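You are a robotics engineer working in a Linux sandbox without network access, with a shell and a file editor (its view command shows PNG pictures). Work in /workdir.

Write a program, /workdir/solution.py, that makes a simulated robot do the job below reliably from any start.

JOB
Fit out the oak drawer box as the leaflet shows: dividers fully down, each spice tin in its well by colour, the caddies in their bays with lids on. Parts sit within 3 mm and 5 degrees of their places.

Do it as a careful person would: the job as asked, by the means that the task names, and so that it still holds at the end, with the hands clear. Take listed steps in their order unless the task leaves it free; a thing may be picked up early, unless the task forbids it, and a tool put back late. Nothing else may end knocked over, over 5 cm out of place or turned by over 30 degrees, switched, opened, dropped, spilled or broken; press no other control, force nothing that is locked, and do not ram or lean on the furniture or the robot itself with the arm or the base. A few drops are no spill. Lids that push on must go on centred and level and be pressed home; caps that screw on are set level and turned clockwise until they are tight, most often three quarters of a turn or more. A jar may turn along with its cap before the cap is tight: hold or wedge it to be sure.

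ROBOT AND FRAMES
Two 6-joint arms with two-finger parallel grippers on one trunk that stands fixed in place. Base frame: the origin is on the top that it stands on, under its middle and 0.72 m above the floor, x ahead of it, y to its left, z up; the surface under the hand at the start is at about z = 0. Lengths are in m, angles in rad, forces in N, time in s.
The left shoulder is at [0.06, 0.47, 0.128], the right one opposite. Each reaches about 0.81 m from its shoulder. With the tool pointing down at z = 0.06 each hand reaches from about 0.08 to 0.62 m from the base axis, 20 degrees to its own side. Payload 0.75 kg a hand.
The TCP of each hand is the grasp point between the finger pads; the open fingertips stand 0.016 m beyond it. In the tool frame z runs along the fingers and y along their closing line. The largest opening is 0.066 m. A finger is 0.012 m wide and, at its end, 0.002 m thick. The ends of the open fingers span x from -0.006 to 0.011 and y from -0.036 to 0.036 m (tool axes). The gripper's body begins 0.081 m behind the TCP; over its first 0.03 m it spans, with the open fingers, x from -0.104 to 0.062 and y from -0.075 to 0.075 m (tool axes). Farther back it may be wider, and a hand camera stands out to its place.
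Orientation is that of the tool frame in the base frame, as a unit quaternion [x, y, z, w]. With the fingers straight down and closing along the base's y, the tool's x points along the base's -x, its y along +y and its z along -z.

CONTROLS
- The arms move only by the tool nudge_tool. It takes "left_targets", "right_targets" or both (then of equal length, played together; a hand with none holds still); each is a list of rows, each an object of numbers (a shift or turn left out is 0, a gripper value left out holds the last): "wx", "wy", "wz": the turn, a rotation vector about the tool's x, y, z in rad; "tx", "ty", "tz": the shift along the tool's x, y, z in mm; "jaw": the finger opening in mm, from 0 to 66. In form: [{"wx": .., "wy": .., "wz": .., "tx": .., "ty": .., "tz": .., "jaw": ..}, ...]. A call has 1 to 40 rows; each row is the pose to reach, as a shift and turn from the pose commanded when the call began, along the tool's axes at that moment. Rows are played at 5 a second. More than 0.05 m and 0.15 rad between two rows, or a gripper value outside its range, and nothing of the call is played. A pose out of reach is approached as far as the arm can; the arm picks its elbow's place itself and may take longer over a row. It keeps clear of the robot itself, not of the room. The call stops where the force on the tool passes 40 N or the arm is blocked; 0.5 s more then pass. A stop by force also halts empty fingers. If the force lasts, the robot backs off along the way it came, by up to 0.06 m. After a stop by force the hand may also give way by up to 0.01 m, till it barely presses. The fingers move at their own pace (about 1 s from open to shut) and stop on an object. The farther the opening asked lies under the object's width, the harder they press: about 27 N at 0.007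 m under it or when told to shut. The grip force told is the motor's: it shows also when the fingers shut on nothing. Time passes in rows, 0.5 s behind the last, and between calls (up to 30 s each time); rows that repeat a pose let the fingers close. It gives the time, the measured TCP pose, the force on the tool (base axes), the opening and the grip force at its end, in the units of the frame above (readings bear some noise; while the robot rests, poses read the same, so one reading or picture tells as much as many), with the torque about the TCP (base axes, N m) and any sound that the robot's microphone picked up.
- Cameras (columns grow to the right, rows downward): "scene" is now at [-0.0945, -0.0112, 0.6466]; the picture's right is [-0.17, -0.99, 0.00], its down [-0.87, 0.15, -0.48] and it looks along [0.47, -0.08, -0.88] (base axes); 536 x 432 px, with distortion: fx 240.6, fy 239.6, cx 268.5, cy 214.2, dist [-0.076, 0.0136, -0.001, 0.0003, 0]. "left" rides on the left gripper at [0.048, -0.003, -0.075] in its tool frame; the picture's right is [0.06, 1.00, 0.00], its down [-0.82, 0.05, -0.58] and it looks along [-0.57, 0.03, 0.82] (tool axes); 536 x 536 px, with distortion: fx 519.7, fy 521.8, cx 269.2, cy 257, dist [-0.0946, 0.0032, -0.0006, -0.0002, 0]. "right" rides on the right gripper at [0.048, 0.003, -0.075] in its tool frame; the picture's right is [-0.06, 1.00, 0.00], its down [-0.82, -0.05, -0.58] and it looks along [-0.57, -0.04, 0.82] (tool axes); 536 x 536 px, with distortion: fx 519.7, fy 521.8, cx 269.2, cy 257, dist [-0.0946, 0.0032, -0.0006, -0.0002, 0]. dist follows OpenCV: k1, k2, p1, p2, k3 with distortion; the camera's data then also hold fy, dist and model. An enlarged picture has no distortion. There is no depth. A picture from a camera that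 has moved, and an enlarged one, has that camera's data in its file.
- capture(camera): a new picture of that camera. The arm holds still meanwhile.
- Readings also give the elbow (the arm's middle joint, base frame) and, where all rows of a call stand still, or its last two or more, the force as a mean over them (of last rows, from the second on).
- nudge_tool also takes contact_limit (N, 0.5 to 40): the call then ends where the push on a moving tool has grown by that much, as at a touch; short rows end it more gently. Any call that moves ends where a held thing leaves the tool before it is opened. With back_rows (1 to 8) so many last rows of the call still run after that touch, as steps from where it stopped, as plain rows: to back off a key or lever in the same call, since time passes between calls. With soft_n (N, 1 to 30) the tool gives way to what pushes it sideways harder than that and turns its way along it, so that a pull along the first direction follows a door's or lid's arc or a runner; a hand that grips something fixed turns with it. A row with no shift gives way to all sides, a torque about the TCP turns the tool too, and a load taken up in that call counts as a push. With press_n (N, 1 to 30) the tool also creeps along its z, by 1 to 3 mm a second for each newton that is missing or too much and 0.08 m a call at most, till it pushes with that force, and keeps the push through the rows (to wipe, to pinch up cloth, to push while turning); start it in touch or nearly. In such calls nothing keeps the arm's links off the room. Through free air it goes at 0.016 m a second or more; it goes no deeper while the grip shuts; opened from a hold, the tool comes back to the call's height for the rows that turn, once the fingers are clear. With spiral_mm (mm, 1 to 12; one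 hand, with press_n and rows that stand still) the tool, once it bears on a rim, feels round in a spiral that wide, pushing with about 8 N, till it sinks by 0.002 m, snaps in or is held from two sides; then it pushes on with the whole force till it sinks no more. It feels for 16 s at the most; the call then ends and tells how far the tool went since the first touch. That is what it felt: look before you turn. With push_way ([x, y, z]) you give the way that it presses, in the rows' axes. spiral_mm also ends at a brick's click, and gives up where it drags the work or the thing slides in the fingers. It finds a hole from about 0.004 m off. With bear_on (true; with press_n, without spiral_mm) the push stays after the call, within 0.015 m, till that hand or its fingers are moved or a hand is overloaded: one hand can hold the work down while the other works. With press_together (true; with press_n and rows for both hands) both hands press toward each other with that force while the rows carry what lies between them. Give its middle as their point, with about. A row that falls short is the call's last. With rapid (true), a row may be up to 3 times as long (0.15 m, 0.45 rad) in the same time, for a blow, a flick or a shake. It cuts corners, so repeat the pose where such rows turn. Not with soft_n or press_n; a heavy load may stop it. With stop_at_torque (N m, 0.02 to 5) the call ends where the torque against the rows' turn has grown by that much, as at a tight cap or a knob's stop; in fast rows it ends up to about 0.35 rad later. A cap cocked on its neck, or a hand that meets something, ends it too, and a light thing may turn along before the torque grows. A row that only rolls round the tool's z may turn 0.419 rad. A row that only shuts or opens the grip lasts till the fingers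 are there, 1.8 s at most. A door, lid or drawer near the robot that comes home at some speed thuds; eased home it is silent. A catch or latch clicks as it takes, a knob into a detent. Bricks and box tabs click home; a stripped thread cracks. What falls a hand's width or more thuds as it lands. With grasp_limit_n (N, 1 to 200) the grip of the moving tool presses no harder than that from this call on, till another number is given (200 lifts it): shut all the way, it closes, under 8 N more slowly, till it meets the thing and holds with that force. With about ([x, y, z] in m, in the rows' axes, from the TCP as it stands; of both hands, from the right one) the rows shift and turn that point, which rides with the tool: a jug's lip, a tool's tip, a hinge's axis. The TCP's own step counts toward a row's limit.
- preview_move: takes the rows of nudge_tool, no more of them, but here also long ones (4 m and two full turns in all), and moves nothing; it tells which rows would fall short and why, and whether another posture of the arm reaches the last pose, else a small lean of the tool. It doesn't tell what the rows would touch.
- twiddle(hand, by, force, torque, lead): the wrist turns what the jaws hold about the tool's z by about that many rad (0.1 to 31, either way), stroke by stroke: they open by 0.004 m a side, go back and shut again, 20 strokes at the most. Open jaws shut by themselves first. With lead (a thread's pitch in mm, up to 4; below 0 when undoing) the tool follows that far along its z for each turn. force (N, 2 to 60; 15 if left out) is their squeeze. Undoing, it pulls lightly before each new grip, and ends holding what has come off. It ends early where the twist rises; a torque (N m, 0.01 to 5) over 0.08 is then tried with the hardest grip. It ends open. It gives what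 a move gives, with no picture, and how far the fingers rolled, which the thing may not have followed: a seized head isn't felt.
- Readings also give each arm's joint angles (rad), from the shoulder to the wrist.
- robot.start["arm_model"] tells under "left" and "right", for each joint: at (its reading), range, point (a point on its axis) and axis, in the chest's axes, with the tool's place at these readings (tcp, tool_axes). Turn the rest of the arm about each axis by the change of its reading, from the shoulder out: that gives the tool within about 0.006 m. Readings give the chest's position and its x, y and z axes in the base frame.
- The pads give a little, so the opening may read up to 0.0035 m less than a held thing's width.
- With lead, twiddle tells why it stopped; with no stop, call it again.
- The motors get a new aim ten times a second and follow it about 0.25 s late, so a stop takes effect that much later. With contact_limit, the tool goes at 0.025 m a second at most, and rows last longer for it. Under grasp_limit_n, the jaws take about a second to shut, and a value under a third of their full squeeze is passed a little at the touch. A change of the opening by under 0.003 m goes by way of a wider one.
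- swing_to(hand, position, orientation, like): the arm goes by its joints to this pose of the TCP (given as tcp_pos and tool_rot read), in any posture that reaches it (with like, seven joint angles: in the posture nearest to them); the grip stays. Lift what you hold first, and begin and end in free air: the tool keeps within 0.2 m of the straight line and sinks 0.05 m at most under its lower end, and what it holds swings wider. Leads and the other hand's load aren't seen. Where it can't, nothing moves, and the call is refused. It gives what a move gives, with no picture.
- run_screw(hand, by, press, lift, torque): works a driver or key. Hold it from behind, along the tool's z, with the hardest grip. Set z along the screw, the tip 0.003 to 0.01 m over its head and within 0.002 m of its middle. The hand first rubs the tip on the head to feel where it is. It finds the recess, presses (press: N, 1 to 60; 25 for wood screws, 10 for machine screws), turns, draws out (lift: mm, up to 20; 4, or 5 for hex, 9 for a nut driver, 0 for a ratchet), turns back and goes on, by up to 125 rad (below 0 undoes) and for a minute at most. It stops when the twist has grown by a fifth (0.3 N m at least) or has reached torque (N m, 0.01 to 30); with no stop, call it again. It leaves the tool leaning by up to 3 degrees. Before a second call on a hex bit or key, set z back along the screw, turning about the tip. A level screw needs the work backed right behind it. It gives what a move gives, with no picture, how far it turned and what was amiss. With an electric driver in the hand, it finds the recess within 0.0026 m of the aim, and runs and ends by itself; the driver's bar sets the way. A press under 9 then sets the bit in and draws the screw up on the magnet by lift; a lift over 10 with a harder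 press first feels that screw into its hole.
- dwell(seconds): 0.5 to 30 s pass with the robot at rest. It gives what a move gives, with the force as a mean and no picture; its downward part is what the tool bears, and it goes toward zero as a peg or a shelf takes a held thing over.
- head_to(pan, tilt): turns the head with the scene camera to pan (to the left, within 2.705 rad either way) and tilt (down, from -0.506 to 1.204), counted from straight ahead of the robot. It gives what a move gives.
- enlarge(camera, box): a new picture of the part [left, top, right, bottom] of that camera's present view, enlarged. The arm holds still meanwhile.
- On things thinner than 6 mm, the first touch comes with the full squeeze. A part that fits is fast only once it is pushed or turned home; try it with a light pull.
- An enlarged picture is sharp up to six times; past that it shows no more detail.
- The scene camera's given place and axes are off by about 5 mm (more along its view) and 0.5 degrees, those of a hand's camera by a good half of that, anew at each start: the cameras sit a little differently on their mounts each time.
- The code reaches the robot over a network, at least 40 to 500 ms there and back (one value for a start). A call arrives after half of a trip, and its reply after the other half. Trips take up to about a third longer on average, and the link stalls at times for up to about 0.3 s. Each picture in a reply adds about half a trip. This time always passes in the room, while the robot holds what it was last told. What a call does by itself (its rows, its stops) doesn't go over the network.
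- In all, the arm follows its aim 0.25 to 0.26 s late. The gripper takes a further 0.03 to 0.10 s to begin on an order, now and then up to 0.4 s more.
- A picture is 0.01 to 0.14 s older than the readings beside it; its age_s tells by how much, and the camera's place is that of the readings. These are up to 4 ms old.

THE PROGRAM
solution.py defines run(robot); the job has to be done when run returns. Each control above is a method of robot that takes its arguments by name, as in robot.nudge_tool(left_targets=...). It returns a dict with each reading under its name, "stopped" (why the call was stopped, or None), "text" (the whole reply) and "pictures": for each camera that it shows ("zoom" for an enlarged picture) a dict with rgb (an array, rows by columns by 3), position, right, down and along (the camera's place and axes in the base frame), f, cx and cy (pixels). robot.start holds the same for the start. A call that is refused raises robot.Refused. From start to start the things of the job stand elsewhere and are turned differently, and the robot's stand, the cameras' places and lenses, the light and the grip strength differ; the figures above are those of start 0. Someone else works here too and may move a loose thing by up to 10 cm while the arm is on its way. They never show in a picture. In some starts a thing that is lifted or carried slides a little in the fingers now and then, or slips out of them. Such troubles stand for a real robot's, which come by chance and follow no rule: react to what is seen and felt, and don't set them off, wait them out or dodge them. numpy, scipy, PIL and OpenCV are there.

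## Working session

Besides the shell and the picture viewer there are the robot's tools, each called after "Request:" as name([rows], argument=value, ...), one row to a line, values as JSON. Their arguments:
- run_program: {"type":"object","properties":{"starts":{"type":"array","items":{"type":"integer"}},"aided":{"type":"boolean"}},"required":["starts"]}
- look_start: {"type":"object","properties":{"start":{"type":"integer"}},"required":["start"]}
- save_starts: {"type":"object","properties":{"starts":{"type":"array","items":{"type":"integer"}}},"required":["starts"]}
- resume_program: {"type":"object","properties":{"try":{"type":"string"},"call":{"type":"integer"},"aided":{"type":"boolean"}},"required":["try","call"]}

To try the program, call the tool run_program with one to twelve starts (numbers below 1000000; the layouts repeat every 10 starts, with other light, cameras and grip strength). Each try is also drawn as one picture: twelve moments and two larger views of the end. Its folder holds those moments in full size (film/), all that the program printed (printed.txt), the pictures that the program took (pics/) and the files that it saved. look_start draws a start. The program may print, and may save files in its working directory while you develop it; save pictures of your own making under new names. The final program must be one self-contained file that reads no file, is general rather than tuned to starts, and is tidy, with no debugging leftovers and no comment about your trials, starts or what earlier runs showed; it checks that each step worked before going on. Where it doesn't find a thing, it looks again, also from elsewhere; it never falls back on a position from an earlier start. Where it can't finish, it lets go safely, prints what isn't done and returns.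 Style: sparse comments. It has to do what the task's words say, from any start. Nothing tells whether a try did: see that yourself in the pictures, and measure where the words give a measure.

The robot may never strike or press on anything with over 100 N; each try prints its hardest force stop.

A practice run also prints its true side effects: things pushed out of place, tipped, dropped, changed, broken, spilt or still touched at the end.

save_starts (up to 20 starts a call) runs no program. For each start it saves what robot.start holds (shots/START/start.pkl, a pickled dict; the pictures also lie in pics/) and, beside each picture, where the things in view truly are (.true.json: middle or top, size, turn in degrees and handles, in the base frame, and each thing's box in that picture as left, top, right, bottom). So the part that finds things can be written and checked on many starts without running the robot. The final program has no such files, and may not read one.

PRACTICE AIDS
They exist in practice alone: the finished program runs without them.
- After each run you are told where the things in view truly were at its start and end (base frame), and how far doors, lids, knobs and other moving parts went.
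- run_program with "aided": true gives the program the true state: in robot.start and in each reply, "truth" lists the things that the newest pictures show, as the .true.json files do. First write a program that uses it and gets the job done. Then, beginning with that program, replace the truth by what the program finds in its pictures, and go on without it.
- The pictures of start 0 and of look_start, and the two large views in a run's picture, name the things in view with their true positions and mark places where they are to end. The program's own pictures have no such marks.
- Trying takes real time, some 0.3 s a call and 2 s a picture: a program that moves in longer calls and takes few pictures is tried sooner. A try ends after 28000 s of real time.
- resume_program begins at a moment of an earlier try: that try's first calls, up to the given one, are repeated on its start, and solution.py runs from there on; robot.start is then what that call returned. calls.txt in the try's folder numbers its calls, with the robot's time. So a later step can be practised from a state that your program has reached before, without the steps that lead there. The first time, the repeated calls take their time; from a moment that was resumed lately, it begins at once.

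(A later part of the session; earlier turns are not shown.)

Request:
run_program(starts=[50,52,55,56,57,59], aided=true)

```text
start 50: the program ran to its end; ended at 1114 s after 575 calls; force stops 0; side effects: none; picture: runs/020_start50/film.png
truly, at the start (base frame, m): oak drawer box middle [0.354, -0.122, 0.039], turned -89.0 degrees; dark grooved divider middle [0.355, 0.095, 0.026], turned -90.0 degrees; twin slot divider middle [0.355, 0.135, 0.026], turned 0.0 degrees; cross divider middle [0.355, 0.215, 0.026], turned -90.0 degrees; cross divider middle [0.355, 0.175, 0.026], turned -90.0 degrees; dark spice rack middle [0.357, -0.325, 0.011], turned -93.0 degrees; red paprika tin middle [0.45, -0.404, 0.03], turned 2.0 degrees; yellow turmeric tin middle [0.333, -0.599, 0.03], turned -66.0 degrees; green oregano tin middle [0.297, -0.406, 0.03], turned -74.0 degrees; white salt tin middle [0.342, -0.494, 0.03], turned -102.0 degrees; black pepper tin middle [0.17, -0.37, 0.03], turned 48.0 degrees; oak caddy middle [0.242, 0.369, 0.027], turned -13.0 degrees; caddy lid middle [0.444, -0.494, 0.013], turned -30.0 degrees; oak caddy middle [0.565, 0.235, 0.027], turned 29.0 degrees; caddy lid middle [0.464, -0.672, 0.013], turned -179.0 degrees; oak caddy middle [0.537, 0.418, 0.027], turned 115.0 degrees
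truly, at the end (base frame, m): oak drawer box middle [0.354, -0.122, 0.039], turned -89.0 degrees; dark grooved divider middle [0.33, -0.188, 0.03], turned -89.0 degrees; twin slot divider middle [0.352, -0.088, 0.03], turned -89.0 degrees; cross divider middle [0.329, -0.122, 0.03], turned -89.0 degrees; cross divider middle [0.327, -0.055, 0.03], turned -89.0 degrees; dark spice rack middle [0.331, -0.22, 0.021], turned -89.0 degrees; red paprika tin middle [0.24, -0.221, 0.04], turned 17.0 degrees; yellow turmeric tin middle [0.285, -0.22, 0.04], turned -96.0 degrees; green oregano tin middle [0.331, -0.22, 0.04], turned -148.0 degrees; white salt tin middle [0.378, -0.22, 0.04], turned 33.0 degrees; black pepper tin middle [0.423, -0.219, 0.04], turned 33.0 degrees; oak caddy middle [0.402, -0.086, 0.037], turned -89.0 degrees; caddy lid middle [0.403, -0.152, 0.071], turned -89.0 degrees; oak caddy middle [0.401, -0.021, 0.037], turned 91.0 degrees; caddy lid middle [0.401, -0.022, 0.071], turned -89.0 degrees; oak caddy middle [0.403, -0.153, 0.037], turned 91.0 degrees
The drawer box is fitted out.
real 1087 robot 1106 pics 221 calls 575

start 52: the program ran to its end; ended at 1033 s after 557 calls; force stops 0; side effects: none; picture: runs/020_start52/film.png
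truly, at the start (base frame, m): oak drawer box middle [0.306, -0.014, 0.039], turned -87.0 degrees; dark grooved divider middle [0.355, 0.195, 0.026], turned -90.0 degrees; twin slot divider middle [0.355, 0.235, 0.026], turned 0.0 degrees; cross divider middle [0.355, 0.315, 0.026], turned -90.0 degrees; cross divider middle [0.355, 0.275, 0.026], turned -90.0 degrees; dark spice rack middle [0.323, -0.23, 0.011], turned -86.0 degrees; red paprika tin middle [0.457, -0.334, 0.03], turned -89.0 degrees; yellow turmeric tin middle [0.201, -0.401, 0.03], turned -61.0 degrees; green oregano tin middle [0.323, -0.321, 0.03], turned 0.0 degrees; white salt tin middle [0.313, -0.425, 0.03], turned -40.0 degrees; black pepper tin middle [0.141, -0.246, 0.03], turned 84.0 degrees; oak caddy middle [0.361, 0.409, 0.027], turned -59.0 degrees; caddy lid middle [0.424, -0.44, 0.013], turned -94.0 degrees; oak caddy middle [0.573, 0.256, 0.027], turned 166.0 degrees; caddy lid middle [0.35, -0.563, 0.013], turned -54.0 degrees; oak caddy middle [0.468, 0.433, 0.027], turned -167.0 degrees
truly, at the end (base frame, m): oak drawer box middle [0.306, -0.014, 0.039], turned -87.0 degrees; dark grooved divider middle [0.284, -0.082, 0.03], turned -87.0 degrees; twin slot divider middle [0.302, 0.019, 0.03], turned -87.0 degrees; cross divider middle [0.28, -0.016, 0.03], turned -87.0 degrees; cross divider middle [0.276, 0.05, 0.03], turned -87.0 degrees; dark spice rack middle [0.287, -0.114, 0.021], turned -87.0 degrees; red paprika tin middle [0.196, -0.119, 0.04], turned -70.0 degrees; yellow turmeric tin middle [0.241, -0.117, 0.04], turned 47.0 degrees; green oregano tin middle [0.288, -0.114, 0.04], turned 108.0 degrees; white salt tin middle [0.334, -0.112, 0.04], turned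 84.0 degrees; black pepper tin middle [0.379, -0.11, 0.04], turned 42.0 degrees; oak caddy middle [0.355, -0.045, 0.037], turned 94.0 degrees; caddy lid middle [0.353, 0.02, 0.071], turned -87.0 degrees; oak caddy middle [0.348, 0.088, 0.037], turned 93.0 degrees; caddy lid middle [0.349, 0.089, 0.071], turned 93.0 degrees; oak caddy middle [0.352, 0.021, 0.037], turned -87.0 degrees
caddy 3: stopped in row 10 (left hand): the held thing left the tool
lid 1: it has shifted in the fingers
The drawer box is fitted out.
real 991 robot 1024 pics 227 calls 557

start 55: the program ran to its end; ended at 1120 s after 684 calls; force stops 0; side effects: none; picture: runs/020_start55/film.png
truly, at the start (base frame, m): oak drawer box middle [0.302, -0.105, 0.039], turned -170.0 degrees; dark grooved divider middle [0.355, 0.095, 0.026], turned -90.0 degrees; twin slot divider middle [0.355, 0.135, 0.026], turned 0.0 degrees; cross divider middle [0.355, 0.215, 0.026], turned -90.0 degrees; cross divider middle [0.355, 0.175, 0.026], turned -90.0 degrees; dark spice rack middle [0.35, -0.344, 0.011], turned -93.0 degrees; red paprika tin middle [0.468, -0.417, 0.03], turned -93.0 degrees; yellow turmeric tin middle [0.266, -0.548, 0.03], turned 158.0 degrees; green oregano tin middle [0.374, -0.424, 0.03], turned -86.0 degrees; white salt tin middle [0.301, -0.459, 0.03], turned 88.0 degrees; black pepper tin middle [0.102, -0.349, 0.03], turned 144.0 degrees; oak caddy middle [0.53, 0.43, 0.027], turned 40.0 degrees; caddy lid middle [0.424, -0.513, 0.013], turned -82.0 degrees; oak caddy middle [0.491, 0.308, 0.027], turned -68.0 degrees; caddy lid middle [0.458, -0.629, 0.013], turned 165.0 degrees; oak caddy middle [0.219, 0.342, 0.027], turned 70.0 degrees
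truly, at the end (base frame, m): oak drawer box middle [0.302, -0.105, 0.039], turned -170.0 degrees; dark grooved divider middle [0.232, -0.091, 0.03], turned -170.0 degrees; twin slot divider middle [0.335, -0.097, 0.03], turned -170.0 degrees; cross divider middle [0.364, -0.068, 0.03], turned -170.0 degrees; cross divider middle [0.298, -0.08, 0.03], turned -170.0 degrees; dark spice rack middle [0.2, -0.096, 0.021], turned -170.0 degrees; red paprika tin middle [0.184, -0.005, 0.04], turned 36.0 degrees; yellow turmeric tin middle [0.192, -0.051, 0.04], turned -136.0 degrees; green oregano tin middle [0.2, -0.095, 0.04], turned -46.0 degrees; white salt tin middle [0.209, -0.141, 0.04], turned 143.0 degrees; black pepper tin middle [0.216, -0.186, 0.04], turned 140.0 degrees; oak caddy middle [0.41, -0.132, 0.037], turned -170.0 degrees; caddy lid middle [0.424, -0.513, 0.013], turned -82.0 degrees; oak caddy middle [0.466, 0.366, 0.028], turned 114.0 degrees; caddy lid middle [0.41, -0.133, 0.071], turned -170.0 degrees; oak caddy middle [0.343, -0.145, 0.037], turned -169.0 degrees
black tin: it is not where it was
caddy 2: stopped in row 10 (left hand): the held thing left the tool
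Not done: caddy 2, lid 3
real 1158 robot 1098 pics 350 calls 684

start 56: the program ran to its end; ended at 1143 s after 566 calls; force stops 0; side effects: none; picture: runs/020_start56/film.png
truly, at the start (base frame, m): oak drawer box middle [0.265, -0.12, 0.039], turned -90.0 degrees; dark grooved divider middle [0.255, 0.095, 0.026], turned -90.0 degrees; twin slot divider middle [0.255, 0.135, 0.026], turned 0.0 degrees; cross divider middle [0.255, 0.215, 0.026], turned -90.0 degrees; cross divider middle [0.255, 0.175, 0.026], turned -90.0 degrees; dark spice rack middle [0.18, -0.324, 0.011], turned -94.0 degrees; red paprika tin middle [0.368, -0.344, 0.03], turned -88.0 degrees; yellow turmeric tin middle [0.191, -0.516, 0.03], turned 123.0 degrees; green oregano tin middle [0.21, -0.42, 0.03], turned 9.0 degrees; white salt tin middle [0.273, -0.557, 0.03], turned 149.0 degrees; black pepper tin middle [0.018, -0.315, 0.03], turned 109.0 degrees; oak caddy middle [0.059, 0.246, 0.027], turned -118.0 degrees; caddy lid middle [0.305, -0.436, 0.013], turned -59.0 degrees; oak caddy middle [0.44, 0.315, 0.027], turned -66.0 degrees; caddy lid middle [0.37, -0.608, 0.013], turned -158.0 degrees; oak caddy middle [0.27, 0.29, 0.027], turned 119.0 degrees
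truly, at the end (base frame, m): oak drawer box middle [0.265, -0.12, 0.039], turned -90.0 degrees; dark grooved divider middle [0.24, -0.186, 0.03], turned -90.0 degrees; twin slot divider middle [0.264, -0.086, 0.03], turned -90.0 degrees; cross divider middle [0.239, -0.12, 0.03], turned -90.0 degrees; cross divider middle [0.241, -0.054, 0.03], turned -90.0 degrees; dark spice rack middle [0.24, -0.218, 0.021], turned -90.0 degrees; red paprika tin middle [0.148, -0.217, 0.04], turned -88.0 degrees; yellow turmeric tin middle [0.194, -0.217, 0.04], turned -79.0 degrees; green oregano tin middle [0.24, -0.218, 0.04], turned 114.0 degrees; white salt tin middle [0.287, -0.217, 0.04], turned -60.0 degrees; black pepper tin middle [0.331, -0.217, 0.04], turned 19.0 degrees; oak caddy middle [0.314, -0.088, 0.037], turned -90.0 degrees; caddy lid middle [0.314, -0.089, 0.071], turned -90.0 degrees; oak caddy middle [0.313, -0.021, 0.037], turned -90.0 degrees; caddy lid middle [0.314, -0.152, 0.071], turned -90.0 degrees; oak caddy middle [0.314, -0.152, 0.037], turned 90.0 degrees
yellow tin: stopped in row 9 (right hand): the held thing left the tool
The drawer box is fitted out.
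real 1117 robot 1133 pics 226 calls 566

start 57: the program ran to its end; ended at 1145 s after 554 calls; force stops 0; side effects: none; picture: runs/020_start57/film.png
truly, at the start (base frame, m): oak drawer box middle [0.337, -0.098, 0.039], turned -92.0 degrees; dark grooved divider middle [0.355, 0.095, 0.026], turned -90.0 degrees; twin slot divider middle [0.355, 0.135, 0.026], turned 0.0 degrees; cross divider middle [0.355, 0.215, 0.026], turned -90.0 degrees; cross divider middle [0.355, 0.175, 0.026], turned -90.0 degrees; dark spice rack middle [0.299, -0.311, 0.012], turned -88.0 degrees; red paprika tin middle [0.46, -0.352, 0.03], turned -119.0 degrees; yellow turmeric tin middle [0.217, -0.517, 0.03], turned -23.0 degrees; green oregano tin middle [0.386, -0.387, 0.03], turned -72.0 degrees; white salt tin middle [0.358, -0.478, 0.03], turned -145.0 degrees; black pepper tin middle [0.289, -0.492, 0.03], turned 109.0 degrees; oak caddy middle [0.288, 0.284, 0.027], turned -103.0 degrees; caddy lid middle [0.467, -0.48, 0.013], turned -74.0 degrees; oak caddy middle [0.541, 0.353, 0.027], turned 19.0 degrees; caddy lid middle [0.316, -0.63, 0.013], turned -168.0 degrees; oak caddy middle [0.309, 0.445, 0.027], turned 31.0 degrees
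truly, at the end (base frame, m): oak drawer box middle [0.337, -0.098, 0.039], turned -92.0 degrees; dark grooved divider middle [0.309, -0.164, 0.03], turned -93.0 degrees; twin slot divider middle [0.337, -0.065, 0.03], turned -92.0 degrees; cross divider middle [0.311, -0.097, 0.03], turned -92.0 degrees; cross divider middle [0.315, -0.031, 0.03], turned -92.0 degrees; dark spice rack middle [0.307, -0.196, 0.021], turned -93.0 degrees; red paprika tin middle [0.215, -0.191, 0.04], turned -107.0 degrees; yellow turmeric tin middle [0.26, -0.192, 0.04], turned 122.0 degrees; green oregano tin middle [0.306, -0.196, 0.04], turned 49.0 degrees; white salt tin middle [0.353, -0.198, 0.04], turned -13.0 degrees; black pepper tin middle [0.399, -0.201, 0.04], turned -119.0 degrees; oak caddy middle [0.386, -0.067, 0.037], turned 87.0 degrees; caddy lid middle [0.391, 0.0, 0.071], turned -92.0 degrees; oak caddy middle [0.39, -0.001, 0.037], turned -92.0 degrees; caddy lid middle [0.386, -0.067, 0.071], turned -93.0 degrees; oak caddy middle [0.384, -0.133, 0.037], turned -93.0 degrees
cross divider 1: stopped in row 10 (left hand): the held thing left the tool
The drawer box is fitted out.
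real 1045 robot 1134 pics 225 calls 554

start 59: the program ran to its end; ended at 101 s after 58 calls; force stops 0; side effects: none; picture: runs/020_start59/film.png
truly, at the start (base frame, m): oak drawer box middle [0.282, -0.008, 0.039], turned -77.0 degrees; dark grooved divider middle [0.355, 0.195, 0.026], turned -90.0 degrees; twin slot divider middle [0.355, 0.235, 0.026], turned 0.0 degrees; cross divider middle [0.355, 0.315, 0.026], turned -90.0 degrees; cross divider middle [0.355, 0.275, 0.026], turned -90.0 degrees; dark spice rack middle [0.231, -0.243, 0.011], turned -87.0 degrees; red paprika tin middle [0.427, -0.317, 0.03], turned 14.0 degrees; yellow turmeric tin middle [0.221, -0.328, 0.03], turned 180.0 degrees; green oregano tin middle [0.359, -0.364, 0.03], turned -95.0 degrees; white salt tin middle [0.259, -0.402, 0.03], turned -87.0 degrees; black pepper tin middle [0.281, -0.329, 0.03], turned -92.0 degrees; oak caddy middle [0.479, 0.551, 0.027], turned 1.0 degrees; caddy lid middle [0.466, -0.419, 0.013], turned -89.0 degrees; oak caddy middle [0.558, -0.025, 0.027], turned -46.0 degrees; caddy lid middle [0.343, -0.547, 0.013], turned -137.0 degrees; oak caddy middle [0.251, 0.523, 0.027], turned 177.0 degrees
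truly, at the end (base frame, m): oak drawer box middle [0.282, -0.008, 0.039], turned -77.0 degrees; dark grooved divider middle [0.213, 0.335, 0.004], turned -48.0 degrees; twin slot divider middle [0.355, 0.235, 0.026], turned 0.0 degrees; cross divider middle [0.355, 0.315, 0.026], turned -90.0 degrees; cross divider middle [0.355, 0.275, 0.026], turned -90.0 degrees; dark spice rack middle [0.231, -0.243, 0.011], turned -87.0 degrees; red paprika tin middle [0.427, -0.317, 0.03], turned 14.0 degrees; yellow turmeric tin middle [0.221, -0.328, 0.03], turned 180.0 degrees; green oregano tin middle [0.359, -0.364, 0.03], turned -95.0 degrees; white salt tin middle [0.259, -0.402, 0.03], turned -87.0 degrees; black pepper tin middle [0.281, -0.329, 0.03], turned -92.0 degrees; oak caddy middle [0.479, 0.551, 0.027], turned 1.0 degrees; caddy lid middle [0.466, -0.419, 0.013], turned -89.0 degrees; oak caddy middle [0.558, -0.025, 0.027], turned -46.0 degrees; caddy lid middle [0.343, -0.547, 0.013], turned -137.0 degrees; oak caddy middle [0.251, 0.523, 0.027], turned 177.0 degrees
dark divider: stopped in row 40 (left hand): the held thing left the tool
Not done: dark divider, twin divider, cross divider 1, cross divider 2, rack, black tin, white tin, green tin, yellow tin, red tin, caddy 1, caddy 2, caddy 3, lid 1, lid 2, lid 3
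real 115 robot 98 pics 33 calls 58
```

```bash
cd /workdir; cat sm.sh lg.sh; cat src/e_arm.py src/f_world.py
```

```text
#!/bin/sh
# summary of a run
./lg.sh $1 ${2:-0} ${3:-9999} 'PLAN|STAGE|TROUBLE|PRESS|False|SEARCH|SOUND|UNEXPL|SHORT' 150 | awk '/PLAN/{printf "\n%s %s %s %s %s: ",$1,$3,$4,$5,($0~/STOP/?"STOP":"")} /STAGE/{printf "%s%s ",$3,($5=="ok"?"+":"X")} /TROUBLE/{s=$0; sub(/^[^(]*\(/,"",s); printf "[%s %s] ",$1,substr(s,2,28)} /SHORT/{printf "[SHORT] "} /PRESS/{printf "PRESS "} /CHECK.*False/{printf "NOTDONE "} /SEARCH/{printf "search:%s ",$NF} /SOUND/{printf "SOUND "} /UNEXPL/{printf "UNEXPL "}' | awk '/X|\[|PRESS|NOTDONE|search|SOUND|UNEXPL/' | cut -c1-${4:-260}
#!/bin/sh
# lg.sh run from to [pattern]
awk -v a=$2 -v b=$3 '$1>=a && $1<=b' /workdir/runs/$1*/log.txt | grep -E "${4:-.}" | sed 's/  */ /g; s/-0\.0/0/g; s/\([( ]\)0\.0/\10/g' | cut -c1-${5:-200}


# ---------------------------------------------------------------- the arms

DOWN = ry(math.pi)
OPEN = 66 * MM
JOINT_SIGNS = {"left": np.array([-1, 1, 1, -1, 1, -1]), "right": np.ones(6)}
JOINT_ERROR = np.array([0.015, 0.015, 0.015, 0.04, 0.04, 0.04])
BASE_ERROR = np.array([6, 5, 2]) * MM


class Trouble(Exception):
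    """A step did not work."""


class Lost(Trouble):
    """The part is not where it was thought to be."""


class Dropped(Lost):
    """The part has left the fingers."""


def weight_torque(side, q):
    a, b, _, d, _ = links(side, q)
    masses = [(0.79, a, 0.21, 2), (0.73, b, 0.184, 3), (0.715, d, 0.1, 5)]
    axes = [(1, a, a[:3, 1]), (2, b, b[:3, 1]), (3, d, b[:3, 2]), (4, d, d[:3, 1])]
    torque = np.zeros(6)
    for kg, T, z, joints in masses:
        for j, pivot, axis in axes[:joints - 1]:
            arm = T[:3, 3] + z * T[:3, 2] - pivot[:3, 3]
            torque[j] += 9.81 * kg * (axis[0] * arm[1] - axis[1] * arm[0])
    return torque


def arm_solids(side, H, q, jaw):
    upper, fore = links(side, q)[:2]
    fingers = [(FINGERS[k], H @ shift(y=k * jaw / 2)) for k in (-1, 1)]
    return fingers + [(PALM, H), (LENS, H), (FOREARM, fore), (UPPER_ARM, upper)]


def homeward(arm, H, distance):
    way = (SHOULDER[arm.name] - H[:3, 3])[:2]
    return shift(*way / np.linalg.norm(way) * distance) @ H


class Arm:
    """Moves one arm against its joints' friction and learns how its true pose differs from the readings."""

    def __init__(self, robot, side):
        self.robot, self.name = robot, side
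        self.camera, self.wide = HAND_CAMERA[side], Picture(robot.start["pictures"][side], self)
        rng = np.random.default_rng(0)
        self.waves = rng.normal(size=(12, 6)) * [2.0, 2.0, 1.5, 1.0, 1.0, 1.0]
        self.read(robot.start)
        self.error = np.zeros(self.error_model(self.q).shape[1])
        self.error_cov = np.eye(len(self.error))
        self.slack = np.zeros(6)
        self.shoulder_drag = np.zeros(3)
        self.command, self.jaw = forward(side, self.q), OPEN

    def read(self, reply):
        q = np.delete(reply[self.name + "_joint angles"], 2) * JOINT_SIGNS[self.name]
        finer = np.clip(reply[self.name + "_tcp_pos"] - forward(self.name, q)[:3, 3], -MM, MM)
        self.q = q + 0.7 * np.linalg.pinv(jacobian(self.name, q)[:3], 0.1) @ finer
        self.width = reply[self.name + "_grip_width"]

    def error_model(self, q):
        """How joint offsets, sag, a shifted base and a smooth remainder move the TCP."""
        J, phase = jacobian(self.name, q), self.waves @ q
        smooth = np.r_[np.cos(phase), np.sin(phase)] / math.sqrt(len(phase))
        return np.c_[J * JOINT_ERROR, np.eye(6)[:, :3] * BASE_ERROR,
                     (J * weight_torque(self.name, q))[:, 1:5] * [0.0015, 0.002, 0.008, 0.008],
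                     np.kron(smooth, np.diag([MM] * 3 + [0.004] * 3))]

    def true_pose(self, q):
        return moved(forward(self.name, q), self.error_model(q) @ self.error + self.slack)

    def at(self, poses=()):
        return poses[self.name] if self.name in poses else self.true_pose(self.q)

    def spread(self):
        A = self.error_model(self.q)
        return A @ self.error_cov @ A.T + np.diag([0.5 * MM] * 3 + [0.002] * 3) ** 2

    def learn(self, H, cov):
        A, prior = self.error_model(self.q), self.spread()
        gain = self.error_cov @ A.T @ np.linalg.inv(prior)
        seen = gap(H, forward(self.name, self.q))
        self.error = self.error + gain @ (seen - A @ self.error)
        self.error_cov = self.error_cov - gain @ (prior - cov) @ gain.T
        self.slack = seen - A @ self.error

    def rough_joints(self, H):
        q = inverse(self.name, shift(*-self.error[6:9] * BASE_ERROR) @ H)
        return None if q is None else q - self.error[:6] * JOINT_ERROR

    def joints(self, H):
        """The joint readings at which the TCP truly is at H, or None."""
        q = self.rough_joints(H)
        for _ in range(3):
            if q is not None:
                q = inverse(self.name, moved(H, -self.error_model(q) @ self.error - self.slack))
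        return q if q is not None and (q > Q_LOW).all() and (q < Q_HIGH).all() else None

    def solids(self, poses=()):
        return arm_solids(self.name, self.at(poses), self.q, self.width)

    def picture(self, points=None):
        """A picture from the hand, enlarged if points are given. Its camera data refine the joint readings."""
        if points is None:
            picture = Picture(self.robot.capture(camera=self.name)["pictures"][self.name], self)
        else:
            picture = enlarged(self.robot, self.name, self.wide, apply(inv(self.at() @ self.camera), points))
        q = inverse(self.name, picture.cam @ inv(HAND_CAMERA[self.name]))
        if q is not None and np.abs(q - self.q).max() < 0.03:
            self.q = q
        picture.cam = self.at() @ self.camera
        return picture

    def lead(self, q, way):
        """How far the command must lie from q for joints that arrive there going the given way."""
        g = weight_torque(self.name, q)
        friction = np.array([2.5, 10 + 1.3 * abs(g[1]), 5.5, 1.8, 3, 2.5])
        lead = 0.001 * (g * [0, 3.4, 1.9, 12, 8, 0] + way * friction)
        lead[1] += self.shoulder_drag[int(way[1])]
        return lead

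    def call(self, control, command, **arguments):
        try:
            reply = getattr(self.robot, control)(**arguments)
        except self.robot.Refused as refusal:
            raise Trouble(str(refusal))
        self.read(reply)
        self.command = forward(self.name, self.q) if reply["stopped"] else command
        if reply["stopped"]:
            raise (Dropped if "left the tool" in reply["stopped"] else Trouble)(reply["stopped"].split(";")[0])
        reached = forward(self.name, self.q + self.lead(self.q, np.zeros(6)))
        if "out of reach" in reply["text"] and apart(reached, command)[0] > 3 * MM:
            self.command = reached
            if apart(reached, command)[0] > 12 * MM:
                raise Trouble(f"the {self.name} arm fell short")

    def swing(self, T):
        like = np.insert(inverse(self.name, T) * JOINT_SIGNS[self.name], 2, 0).tolist()
        self.call("swing_to", T, hand=self.name, position=T[:3, 3].tolist(), orientation=to_quat(T), like=like)

    def play(self, poses, jaws):
        for first in range(0, len(poses), 40):
            rows = []
            for T, jaw in zip(poses[first:first + 40], jaws[first:]):
                D = inv(self.command) @ T
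                values = np.r_[rotvec(D[:3, :3]), D[:3, 3] / MM, min(66.0, max(0.0, jaw / MM))].tolist()
                rows.append(dict(zip(("wx", "wy", "wz", "tx", "ty", "tz", "jaw"), values)))
            self.jaw = jaw
            self.call("nudge_tool", T, **{self.name + "_targets": rows})

    def grip(self, jaw, rows=5):
        self.play([self.command] * rows, [jaw] * rows)

    def follow(self, path, jaw=None, rest=2, anchor=False):
        """Takes the TCP through true poses, one a row, and then stops leaning on the friction.

        Rows are relative, so the command drifts; with anchor, the move ends on an absolute command.
        """
        aims, before, way = [], self.q, np.zeros(6)
        for H in path:
            nearby = (self.joints(homeward(self, H, d)) for d in ((0,) if H is path[-1] else (0, 0.005, 0.012, 0.025)))
            q = next((q for q in nearby if q is not None), None)
            if q is None:
                raise Trouble(f"out of the {self.name} arm's reach")
            moves = np.abs(q - before) > 1e-3
            way, before = np.where(moves, np.sign(q - before), way), np.where(moves, q, before)
            aims.append(forward(self.name, q + self.lead(q, way)))
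        at_ease = forward(self.name, q + self.lead(q, 0 * way))
        aims += aims[-1:] * rest + [at_ease] * (rest > 0)
        self.play(aims, [self.jaw if jaw is None else jaw] * len(aims))
        if anchor:
            self.swing(at_ease)
            self.shoulder_drag[int(way[1])] += 0.2 * abs(way[1]) * np.clip(q[1] - self.q[1], -0.006, 0.006)

    def settle(self, H, points, tolerance, tries=2):
        """Corrects the hand's pose, if possible without moving the stiff shoulder."""
        for _ in range(tries):
            miss = apply(self.at(), points) - apply(H, points)
            q = self.joints(H)
            if q is None or np.abs(miss * (1, 1, 0.6)).max() < tolerance:
                break
            rise = (self.q[1] - q[1]) / np.linalg.solve(jacobian(self.name, q), np.eye(6)[2])[1]
            self.follow([shift(z=rise * (abs(rise) < 1.3 * tolerance)) @ H])


# ---------------------------------------------------------------- what is where

SNUG = -0.15 * MM
MAT = 2 * MM


def level(move, swivel, rise=0.0, tilt=0.0):
    return np.diag([move, move, rise, tilt, tilt, swivel]) ** 2


def corners(shape, T, margin=0.0):
    P = shape.edges(np.ones(3))[0]
    lo, hi = np.minimum(P.min(0), 0) - margin, P.max(0) + margin
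    return apply(T, [(x, y, z) for z in (lo[2], hi[2]) for x in (lo[0], hi[0]) for y in (lo[1], hi[1])])


class Thing:
    """Its pose is kept relative to what carries it: nothing, the box or a hand."""

    def __init__(self, name, kind, colour):
        self.name, self.kind, self.colour, self.shape = name, kind, colour, SHAPES[kind]
        self.parent = self.local = self.grasp = None
        self.origin = self.host = self.seat = None
        self.spread = level(0.7 * MM, 0.01, 0.3 * MM)
        self.done, self.stops, self.troubles, self.failures = False, 0, 0, 0
        self.missed = []

    def at(self, poses=()):
        T = poses[self.name] if self.name in poses else self.local
        return T if self.parent is None else self.parent.at(poses) @ T

    def place(self):
        """Where it belongs: at its seat in the box, the rack or a caddy."""
        return self.host.at() @ self.seat

    def put(self, T, parent=None):
        self.parent, self.local = parent, T if parent is None else inv(parent.at()) @ T


class World:
    def __init__(self, robot):
        self.robot = robot
        self.arms = [Arm(robot, side) for side in SHOULDER]
        self.box, self.stand = Thing("box", "box", "oak"), Thing("stand", "stand", "oak")
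        self.dividers = [Thing(name, name.split()[0], "brown" if "dark" in name else "oak") for name in STAND_SLOTS]
        self.rack = Thing("rack", "rack", "brown")
        self.tins = [Thing(colour + " tin", "tin", colour) for colour in TIN_COLOURS]
        self.caddies = [Thing(f"caddy {i}", "caddy", "oak") for i in (1, 2, 3)]
        self.lids = [Thing(f"lid {i}", "lid", "brown") for i in (1, 2, 3)]
        self.parts = self.dividers + [self.rack] + self.tins + self.caddies + self.lids
        self.fixtures = [(POLE, np.eye(4))] + [(ARM_BASE, shift(*p[:2])) for p in SHOULDER.values()]
        self.head = self.head_fix = self.tint = None
        self.refuted = []

    def things(self):
        known = [t for t in [self.box, self.stand] + self.parts if t.local is not None]
        return [t for t in known if t.parent is not self.box or self.box in known]

    def held(self, arm):
        return next((t for t in self.parts if t.parent is arm), None)

    def other(self, arm):
        return self.arms[1 - self.arms.index(arm)]

    def zoom(self, points):
        """An enlarged scene picture that shows the points."""
        picture = enlarged(self.robot, "scene", self.head, apply(inv(self.head.cam), points))
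        picture.cam = self.head_fix @ picture.cam
        self.tint = picture.tint = picture.tint if self.tint is None else self.tint
        return picture

    def layout(self, picture):
        """Lays out everything that the picture may show."""
        carrier, rest = picture.carrier, {arm.name: arm.at() for arm in self.arms}
        back = inv(rest[carrier.name] @ carrier.camera if carrier else picture.cam)
        near = []
        for thing in self.things():
            uv = picture.project(apply(back, corners(thing.shape, thing.at(rest), 0.02)))
            if (uv.max(0) > 0).all() and (uv.min(0) < (picture.width, picture.height)).all():
                near.append(thing)

        def lay_out(poses):
            poses = {**rest, **poses}
            back = inv(poses[carrier.name] @ carrier.camera if carrier else poses.get("head", picture.cam))
            out = [(t.name if t.name in poses or t is self.box or t.done else None, t.shape, back @ t.at(poses), SNUG)
                   for t in near]
            for arm in self.arms:
                for i, (shape, T) in enumerate(arm.solids(poses)[:2 if arm is carrier else 6]):
                    out.append((None, shape, back @ T, MM if i < 2 else 3 * MM))
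            return out + [(None, shape, back @ T, 0.0) for shape, T in self.fixtures[1:]]

        return picture, lay_out

    def fit(self, views, spreads, effort=1):
        """Fits the poses of the things and arms that have a spread; changes nothing yet."""
        unknowns = {x.name: Unknown(x.at() if x in self.arms else x.local, s) for x, s in spreads.items()}
        fit = Fit(unknowns, [self.layout(view) for view in views])
        return fit if fit.solve(effort) else None

    def accept(self, fit):
        for thing in self.things():
            thing.local = fit.poses.get(thing.name, thing.local)
        for arm in self.arms:
            if arm.name in fit.poses:
                arm.learn(fit.poses[arm.name], fit.cov[arm.name])

    def best_pose(self, thing, views, seeds, spread):
        """Moves the thing to the best fit that begins at any of the seeds; tells its quality."""
        best = 0.0, thing.local
        for thing.local in seeds:
            fit = self.fit(views, {thing: spread(thing)})
            if fit and fit.support(thing.name)[0] > 40 and fit.quality(thing.name) > best[0]:
                best = fit.quality(thing.name), fit.poses[thing.name]
        thing.local = best[1]
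        return best[0]

    def overview(self):
        self.tint = None
        return [Overhead(self.zoom([(x, y, z) for x in (-0.03, 0.66) for y in ys for z in (0, 0.07)]))
                for ys in ((-0.3, 0.3), (0.14, 0.68), (-0.78, -0.18))]

    def guesses(self, maps, group, colour, step, count):
        taken = [corners(t.shape, t.at(), 0.008)[:4, :2] for t in self.things()]
        yaws = np.arange(0, 180, step) * DEG
        found = [(score, T, m.picture) for m in maps for score, T in m.candidates(group, colour, yaws, count, taken)]
        best = []
        for _, T, picture in sorted(found, key=lambda x: -x[0]):
            if all(apart(T, B)[0] > 0.012 or apart(T, B)[1] > 0.3 for B, _ in best):
                best.append((T, best_map(maps, T).picture))
        return best[:count]

    def rate(self, thing, T, picture):
        """Fits a thing near the guess T and tells how well edges and colour bear that out."""
        thing.put(T)
        fit = self.fit([picture], {thing: level(3 * MM, 0.07, 0.5 * MM)})
        thing.local = None
        if fit is None:
            return 0.0, T
        T = fit.poses[thing.name]
        tone = colour_match(picture, thing.shape, T, thing.colour)
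        doubts = sum(kind == thing.kind and apart(T, B)[0] < 5 * MM for kind, B in self.refuted)
        return fit.quality(thing.name) * min(1.0, tone / 0.35) * 0.9 ** doubts, T

    def find_box(self, maps):
        box, rated, before = self.box, [], self.box.local
        box.local = None
        for T, picture in self.guesses(maps[:1], [(box.shape, shift(z=MAT))], "oak", 2.5, 3):
            turns = [T @ rz(k * math.pi / 2) @ shift(z=MAT) for k in range(4)]
            front = [(x * MM, 139 * MM, 74 * MM) for x in range(-140, 141, 10)]
            greens = [sample(picture.log, picture.project(apply(inv(picture.cam) @ B, front))) for B in turns]
            T = turns[int(np.argmax([(g[:, 1] - g[:, 0]).mean() for g in greens]))]
            box.put(T)
            fit = self.fit([picture], {box: level(10 * MM, 0.04, 6 * MM, 0.01)}, 3)
            if fit:
                rated.append((fit.support(box.name)[1], fit.poses[box.name]))
        T = max(rated, key=lambda x: x[0], default=(0, box.local))[1]
        box.put(shift(*T[:2, 3], MAT) @ rz(yaw_of(T)))
        picture = self.zoom(corners(box.shape, box.local, 0.01))
        fit = Fit({"head": Unknown(picture.cam, level(0, 0, 8 * MM, 0.01)), "box": Unknown(box.local, level(6 * MM, 0.01))},
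                  [self.layout(picture)])
        if not fit.solve(4) or fit.support("box")[1] < 0.5:
            box.local = before
            raise Trouble("the drawer box was not found")
        self.accept(fit)
        self.correct_head(fit.poses["head"] @ inv(picture.cam), maps)

    def correct_head(self, change, maps):
        self.head_fix = change @ self.head_fix
        for picture in [self.head] + [m.picture for m in maps]:
            picture.cam = change @ picture.cam
        maps[:] = [Overhead(m.picture) for m in maps]

    def find_stand(self, maps):
        slots = {t: shift(STAND_SLOTS[t.name] * MM, 0, 6 * MM) for t in self.dividers}
        slots[self.stand] = np.eye(4)
        rated = []
        for guess, picture in self.guesses(maps[:1], [(t.shape, slots[t]) for t in self.dividers], "oak", 3, 6):
            back = inv(picture.cam)
            fit = Fit({"all": Unknown(guess, level(6 * MM, 0.03))},
                      [(picture, lambda p: [("all", t.shape, back @ p["all"] @ T, SNUG) for t, T in slots.items()])])
            if fit.solve(1):
                for T in (fit.poses["all"], fit.poses["all"] @ rz(math.pi)):
                    tones = [colour_match(picture, t.shape, T @ slots[t], t.colour) for t in self.dividers]
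                    rated.append((fit.support()[1] + 0.5 * min(tones), T))
        score, T = max(rated, key=lambda x: x[0], default=(0, None))
        if score < 0.55:
            raise Trouble("the dividers were not found")
        for thing, slot in slots.items():
            thing.put(T @ slot)

    def find_loose(self, maps, things):
        """Finds like things that stand upright on the worktop."""
        first = things[0]
        step = {"tin": 180, "rack": 4}.get(first.kind, 7.5)
        guesses = self.guesses(maps, [(first.shape, np.eye(4))], first.colour, step, 4 * len(things) + (step < 180) * 6)
        rated = sorted((self.rate(first, T, picture) for T, picture in guesses), key=lambda x: -x[0])
        missing = list(things)
        for score, T in rated:
            if missing and all(t.local is None or apart(T, t.local)[0] > 0.05 for t in things):
                if not maps[0].picture.carrier:
                    score, T = self.rate(first, T, self.zoom(corners(first.shape, T, 0.025)))
                if score > 0.42:
                    missing.pop().put(T)

    def find_missing(self, maps):
        for things in [[t] for t in self.tins] + [[self.rack], self.caddies, self.lids]:
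            missing = [t for t in things if t.local is None]
            if missing:
                self.find_loose(maps, missing)

    def survey(self):
        self.robot.head_to(pan=-0.08, tilt=1.02)
        self.head = Picture(self.robot.capture(camera="scene")["pictures"]["scene"])
        self.head_fix = np.eye(4)
        maps = self.overview()
        self.find_box(maps)
        self.find_stand(maps)
        self.find_missing(maps)

    def glance(self, thing, picture):
        """Whether a picture shows the thing where it is thought to be."""
        fit = self.fit([picture], {thing: level(1.5 * MM, 0.02)}, 0)
        if fit is None or fit.support(thing.name)[0] < 10:
            return True
        return fit.quality(thing.name) > 0.35 and colour_match(picture, thing.shape, thing.at(), thing.colour) > 0.25

    def views(self, area):
        """Pictures of an area from the scene camera and from each hand that faces it."""
        facing = [arm for arm in self.arms
                  if arm.wide.inside(arm.wide.project(apply(inv(arm.at() @ arm.camera), area.mean(0))))]
        return [self.zoom(area)] + [arm.picture(area) for arm in facing]

    def find_near(self, thing, seeds):
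        """Finds a thing that need not stand level on the worktop, beginning at the given poses."""
        thing.parent = None
        views = self.views(np.concatenate([corners(thing.shape, T, 0.04) for T in seeds]))
        quality = self.best_pose(thing, views, seeds, lambda _: level(4 * MM, 0.06, 3 * MM, 0.05))
        if quality < 0.5 or any(t is not thing and t.kind == thing.kind and apart(t.at(), thing.local)[0] < 0.006
                                for t in self.things()):
            thing.local = None
        elif np.abs(apply(inv(self.box.at()), thing.local[:3, 3])[:2]).max() < 0.14:
            thing.put(thing.local, self.box)
        return thing.local is not None

    def refresh(self, lost=None):
        """Looks over the worktop and finds again whatever has moved, above all the lost thing."""
        last = lost.at() if lost else None
        if lost:
            lost.parent = lost.local = None
        maps = self.overview()
        fit = self.fit([self.zoom(corners(self.box.shape, self.box.local, 0.01))], {self.box: level(3 * MM, 0.02)}, 2)
        if fit and fit.quality("box") > 0.45:
            self.accept(fit)
        else:
            self.find_box(maps)
        for thing in self.things():
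            loose = thing in self.parts and thing.parent is None and thing not in self.dividers
            if loose and not self.glance(thing, best_map(maps, thing.at()).picture):
                thing.local = None
        self.find_missing(maps)
        if lost and lost.local is None and not (lost.origin is not None and self.find_near(lost, [lost.origin])):
            self.find_near(lost, [shift(z=min(0.0, z * MM - last[2, 3])) @ last for z in (6, 21, 32, 50, 62)])
```

```bash
cd /workdir; for s in 50 52 55 56 57 59; do echo "== $s"; ./sm.sh 020_start$s; done; ./lg.sh 020_start59 20 60 . 220; cat runs/020_start59/calls.txt | sed -n 25,60p | cut -c1-220
```

```text
== 50
119 cross divider 1 : 54X 54+ 19.5+ 0+ 
== 52
402 caddy 3 L(-8,-42,43|10) : [409 stopped in row 10 (left hand] 
447 lid 1 R(0,-1,14|10) : search:q0.62 [459 it has shifted in the finger] 
486 lid 2 R(-1,1,14|-10) : 6X 6+ 0+ 
518 lid 3 R(2,-1,15|-20) : 6X 6+ 0+ 
== 55
223 black tin R(0,0,38|20) : [226 it is not where it was') ['(] 
407 caddy 2 L(0,0,43|-0) STOP: [415 stopped in row 10 (left hand] search:q0.15 search:q0.19 UNEXPL 
== 56
41 dark divider R(0,-28,15|30) : 54X 54+ 0+ 
78 twin divider L(0,-12,15|-10) : 54+ 40X 40+ 0+ 
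120 cross divider 1 : 54X 54+ 19.5+ 0+ 
310 yellow tin R(0,0,38|10) : [317 stopped in row 9 (right hand] 
== 57
118 cross divider 1 : [126 stopped in row 10 (left hand] search:q0.67 
167 cross divider 2 : 54+ 19.5+ 0X 0X 0X 
== 59
40 dark divider L(0,-100,15|30) : SOUND [47 stopped in row 40 (left hand] search:q0.20 search:q0.13 UNEXPL 
 20 fit 12 lid 1(0.6 -0.5 -0.2)(0 0 0.8)[89:94 q64] 0s
 20 SURVEY box(255 -19 2) sta(353 251 0) dar(353 191 6) twi(353 231 6) cro(353 271 6) cro(353 311 6) rac(228 -247 -1) bla(277 -334 -0) whi(255 -406 -0) gre(355 -369 -0) yel(217 -332 0) red(422 -321 -0) cad(556 -30 -0) ca
 22 l MOVE 27 err (-0.4 0.8 -0.9)(0.3 0.1 0.1) q (-1 0 2 3 2 -3) F (-1 1 -1) w66.1
 25 l MOVE 10 err (0.3 0.6 -1.7)(0.3 0.1 0.2) q (1 3 2 0 1 -2) F (-1 2 -1) w49.9
 28 l MOVE 10 err (-0.4 -0.3 -0.8)(0.1 0 -0.1) q (-1 2 0 1 -1 0) F (-1 -2 1) w66.1
 29 fit 13 left(-4.2 -6.5 4.3)(-2.5 1.1 -1.1) 0.2s
 29 fit 14 left(1.2 -1.4 1.1)(-0.1 -0.1 0.1) 0.1s
 29 fit 15 left(0.9 -1.9 0.7)(-0.1 -0.2 0) 0.1s
 30 l move 34 err (0.5 0 0.4)(0 -0.3 0.3) q (2 -2 -0 -2 -3 -3) F (1 1 1) w66.1
 32 r MOVE 24 err (0.4 -0.2 -1.2)(-0.3 0.2 0) q (-1 5 -2 -2 3 1) F (0 1 -1) w66.1
 35 r MOVE 10 err (0.6 -0.9 0.8)(0.2 -0.1 0.1) q (-3 -5 4 1 -3 -4) F (-0 -1 -1) w49.9
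 38 r MOVE 10 err (0.4 0.4 -0.5)(-0.3 0.1 0.1) q (-2 4 -4 2 3 -5) F (0 1 0) w66.1
 39 fit 16 right(-2.4 -1.4 -1.2)(-0.6 -3.7 3.2) 0.3s
 39 fit 17 right(-1.3 0.5 -1.1)(0.4 -0.2 0) 0.1s
 39 fit 18 right(-0.5 0.9 0.9)(0 0 0) 0.1s
 40 r move 31 err (-0.4 0.3 -0.3)(0 0 0) q (0 -2 2 0 -1 1) F (-0 -0 -1) w66.1
 40 PLAN dark divider L(0,-100,15|30) (300 -50 105)180 R(0,0,15|-0) cost 4.5 2.7s real 82 robot 65
 42 l MOVE 25 err (0.1 -0.4 0.1)(0 0 -0.2) q (0 1 -1 -0 -0 3) F (-1 -1 -1) w66.1
 43 fit 19 left(-1.0 1.5 -0.4)(0 0.3 0.1) dark (-0.2 0.2 0.1)(0 0 0)[105:97 q79] twin (0.2 0.3 0)(0 0 0.1)[84:98 q75] cross(0 -0.2 0)(0 0 0.2)[37:54 q49] cross(0 0 0)(0 0 0)[0:0 q0] 0.2s
 44 l move 4 err (-0.1 -1.3 0.3)(0 -0.1 0) q (-2 3 -4 0 2 -2) F (0 -3 1) w29.9
 45 l move 4 err (0.9 -0.3 0.2)(0.1 -0.2 0) q (-0 2 -2 5 2 -4) F (-0 -0 -0) w29.9
 46 l grip 0 -> 7.2 20N
 47 STOPPED stopped in row 40 (left hand): the held thing left the tool; the commanded pose is now the measured one
 47 SOUND heard: thud
 47 TROUBLE dark divider Dropped('stopped in row 40 (left hand): the held thing left the tool') ['(138 215 127)', '(240 -470 270)']
 48 l move 32 err (0.8 2.7 2.0)(-0.1 -0.4 -0.4) q (15 4 -9 -3 5 21) F (0 -0 -1) w0.0
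 49 l grip 66.0 -> 66.1 0N
 53 fit 20 box(0.1 -0.1)(0)[577:92 q71] 0.1s
 56 SEARCH dark divider 1 q0.20
 56 fit 21 dark (0 -0.3 -0.1)(-0.2 0 -0.1)[107:30 88:47 71:35 q21] 0.1s
 58 SEARCH dark divider 5 q0.13
 58 fit 22 dark (-0.1 0 0)(0.1 -0.3 -0.2)[121:29 133:30 q13] 0s
 58 REFRESH False missing ['dark divider'] UNEXPLAINED dark grooved divider(213 335 4)(0 8)144
25 28.0 s swing_to
26 28.1 s capture
27 31.5 s nudge_tool
28 32.3 s swing_to
29 32.4 s capture
30 41.0 s nudge_tool
31 47.0 s nudge_tool
32 47.8 s swing_to
33 48.0 s capture
34 51.2 s nudge_tool
35 52.1 s swing_to
36 52.4 s capture
37 55.7 s nudge_tool
38 56.6 s swing_to
39 56.7 s capture
40 64.6 s nudge_tool
41 73.5 s nudge_tool
42 74.4 s swing_to
43 74.5 s capture
44 76.8 s nudge_tool
45 78.9 s nudge_tool
46 80.5 s nudge_tool
47 89.2 s nudge_tool
48 96.7 s nudge_tool
49 98.5 s nudge_tool
50 98.6 s enlarge
51 98.8 s enlarge
52 99.0 s enlarge
53 99.2 s enlarge
54 99.6 s enlarge
55 99.8 s enlarge
56 100.0 s enlarge
57 100.3 s enlarge
58 100.5 s enlarge
```

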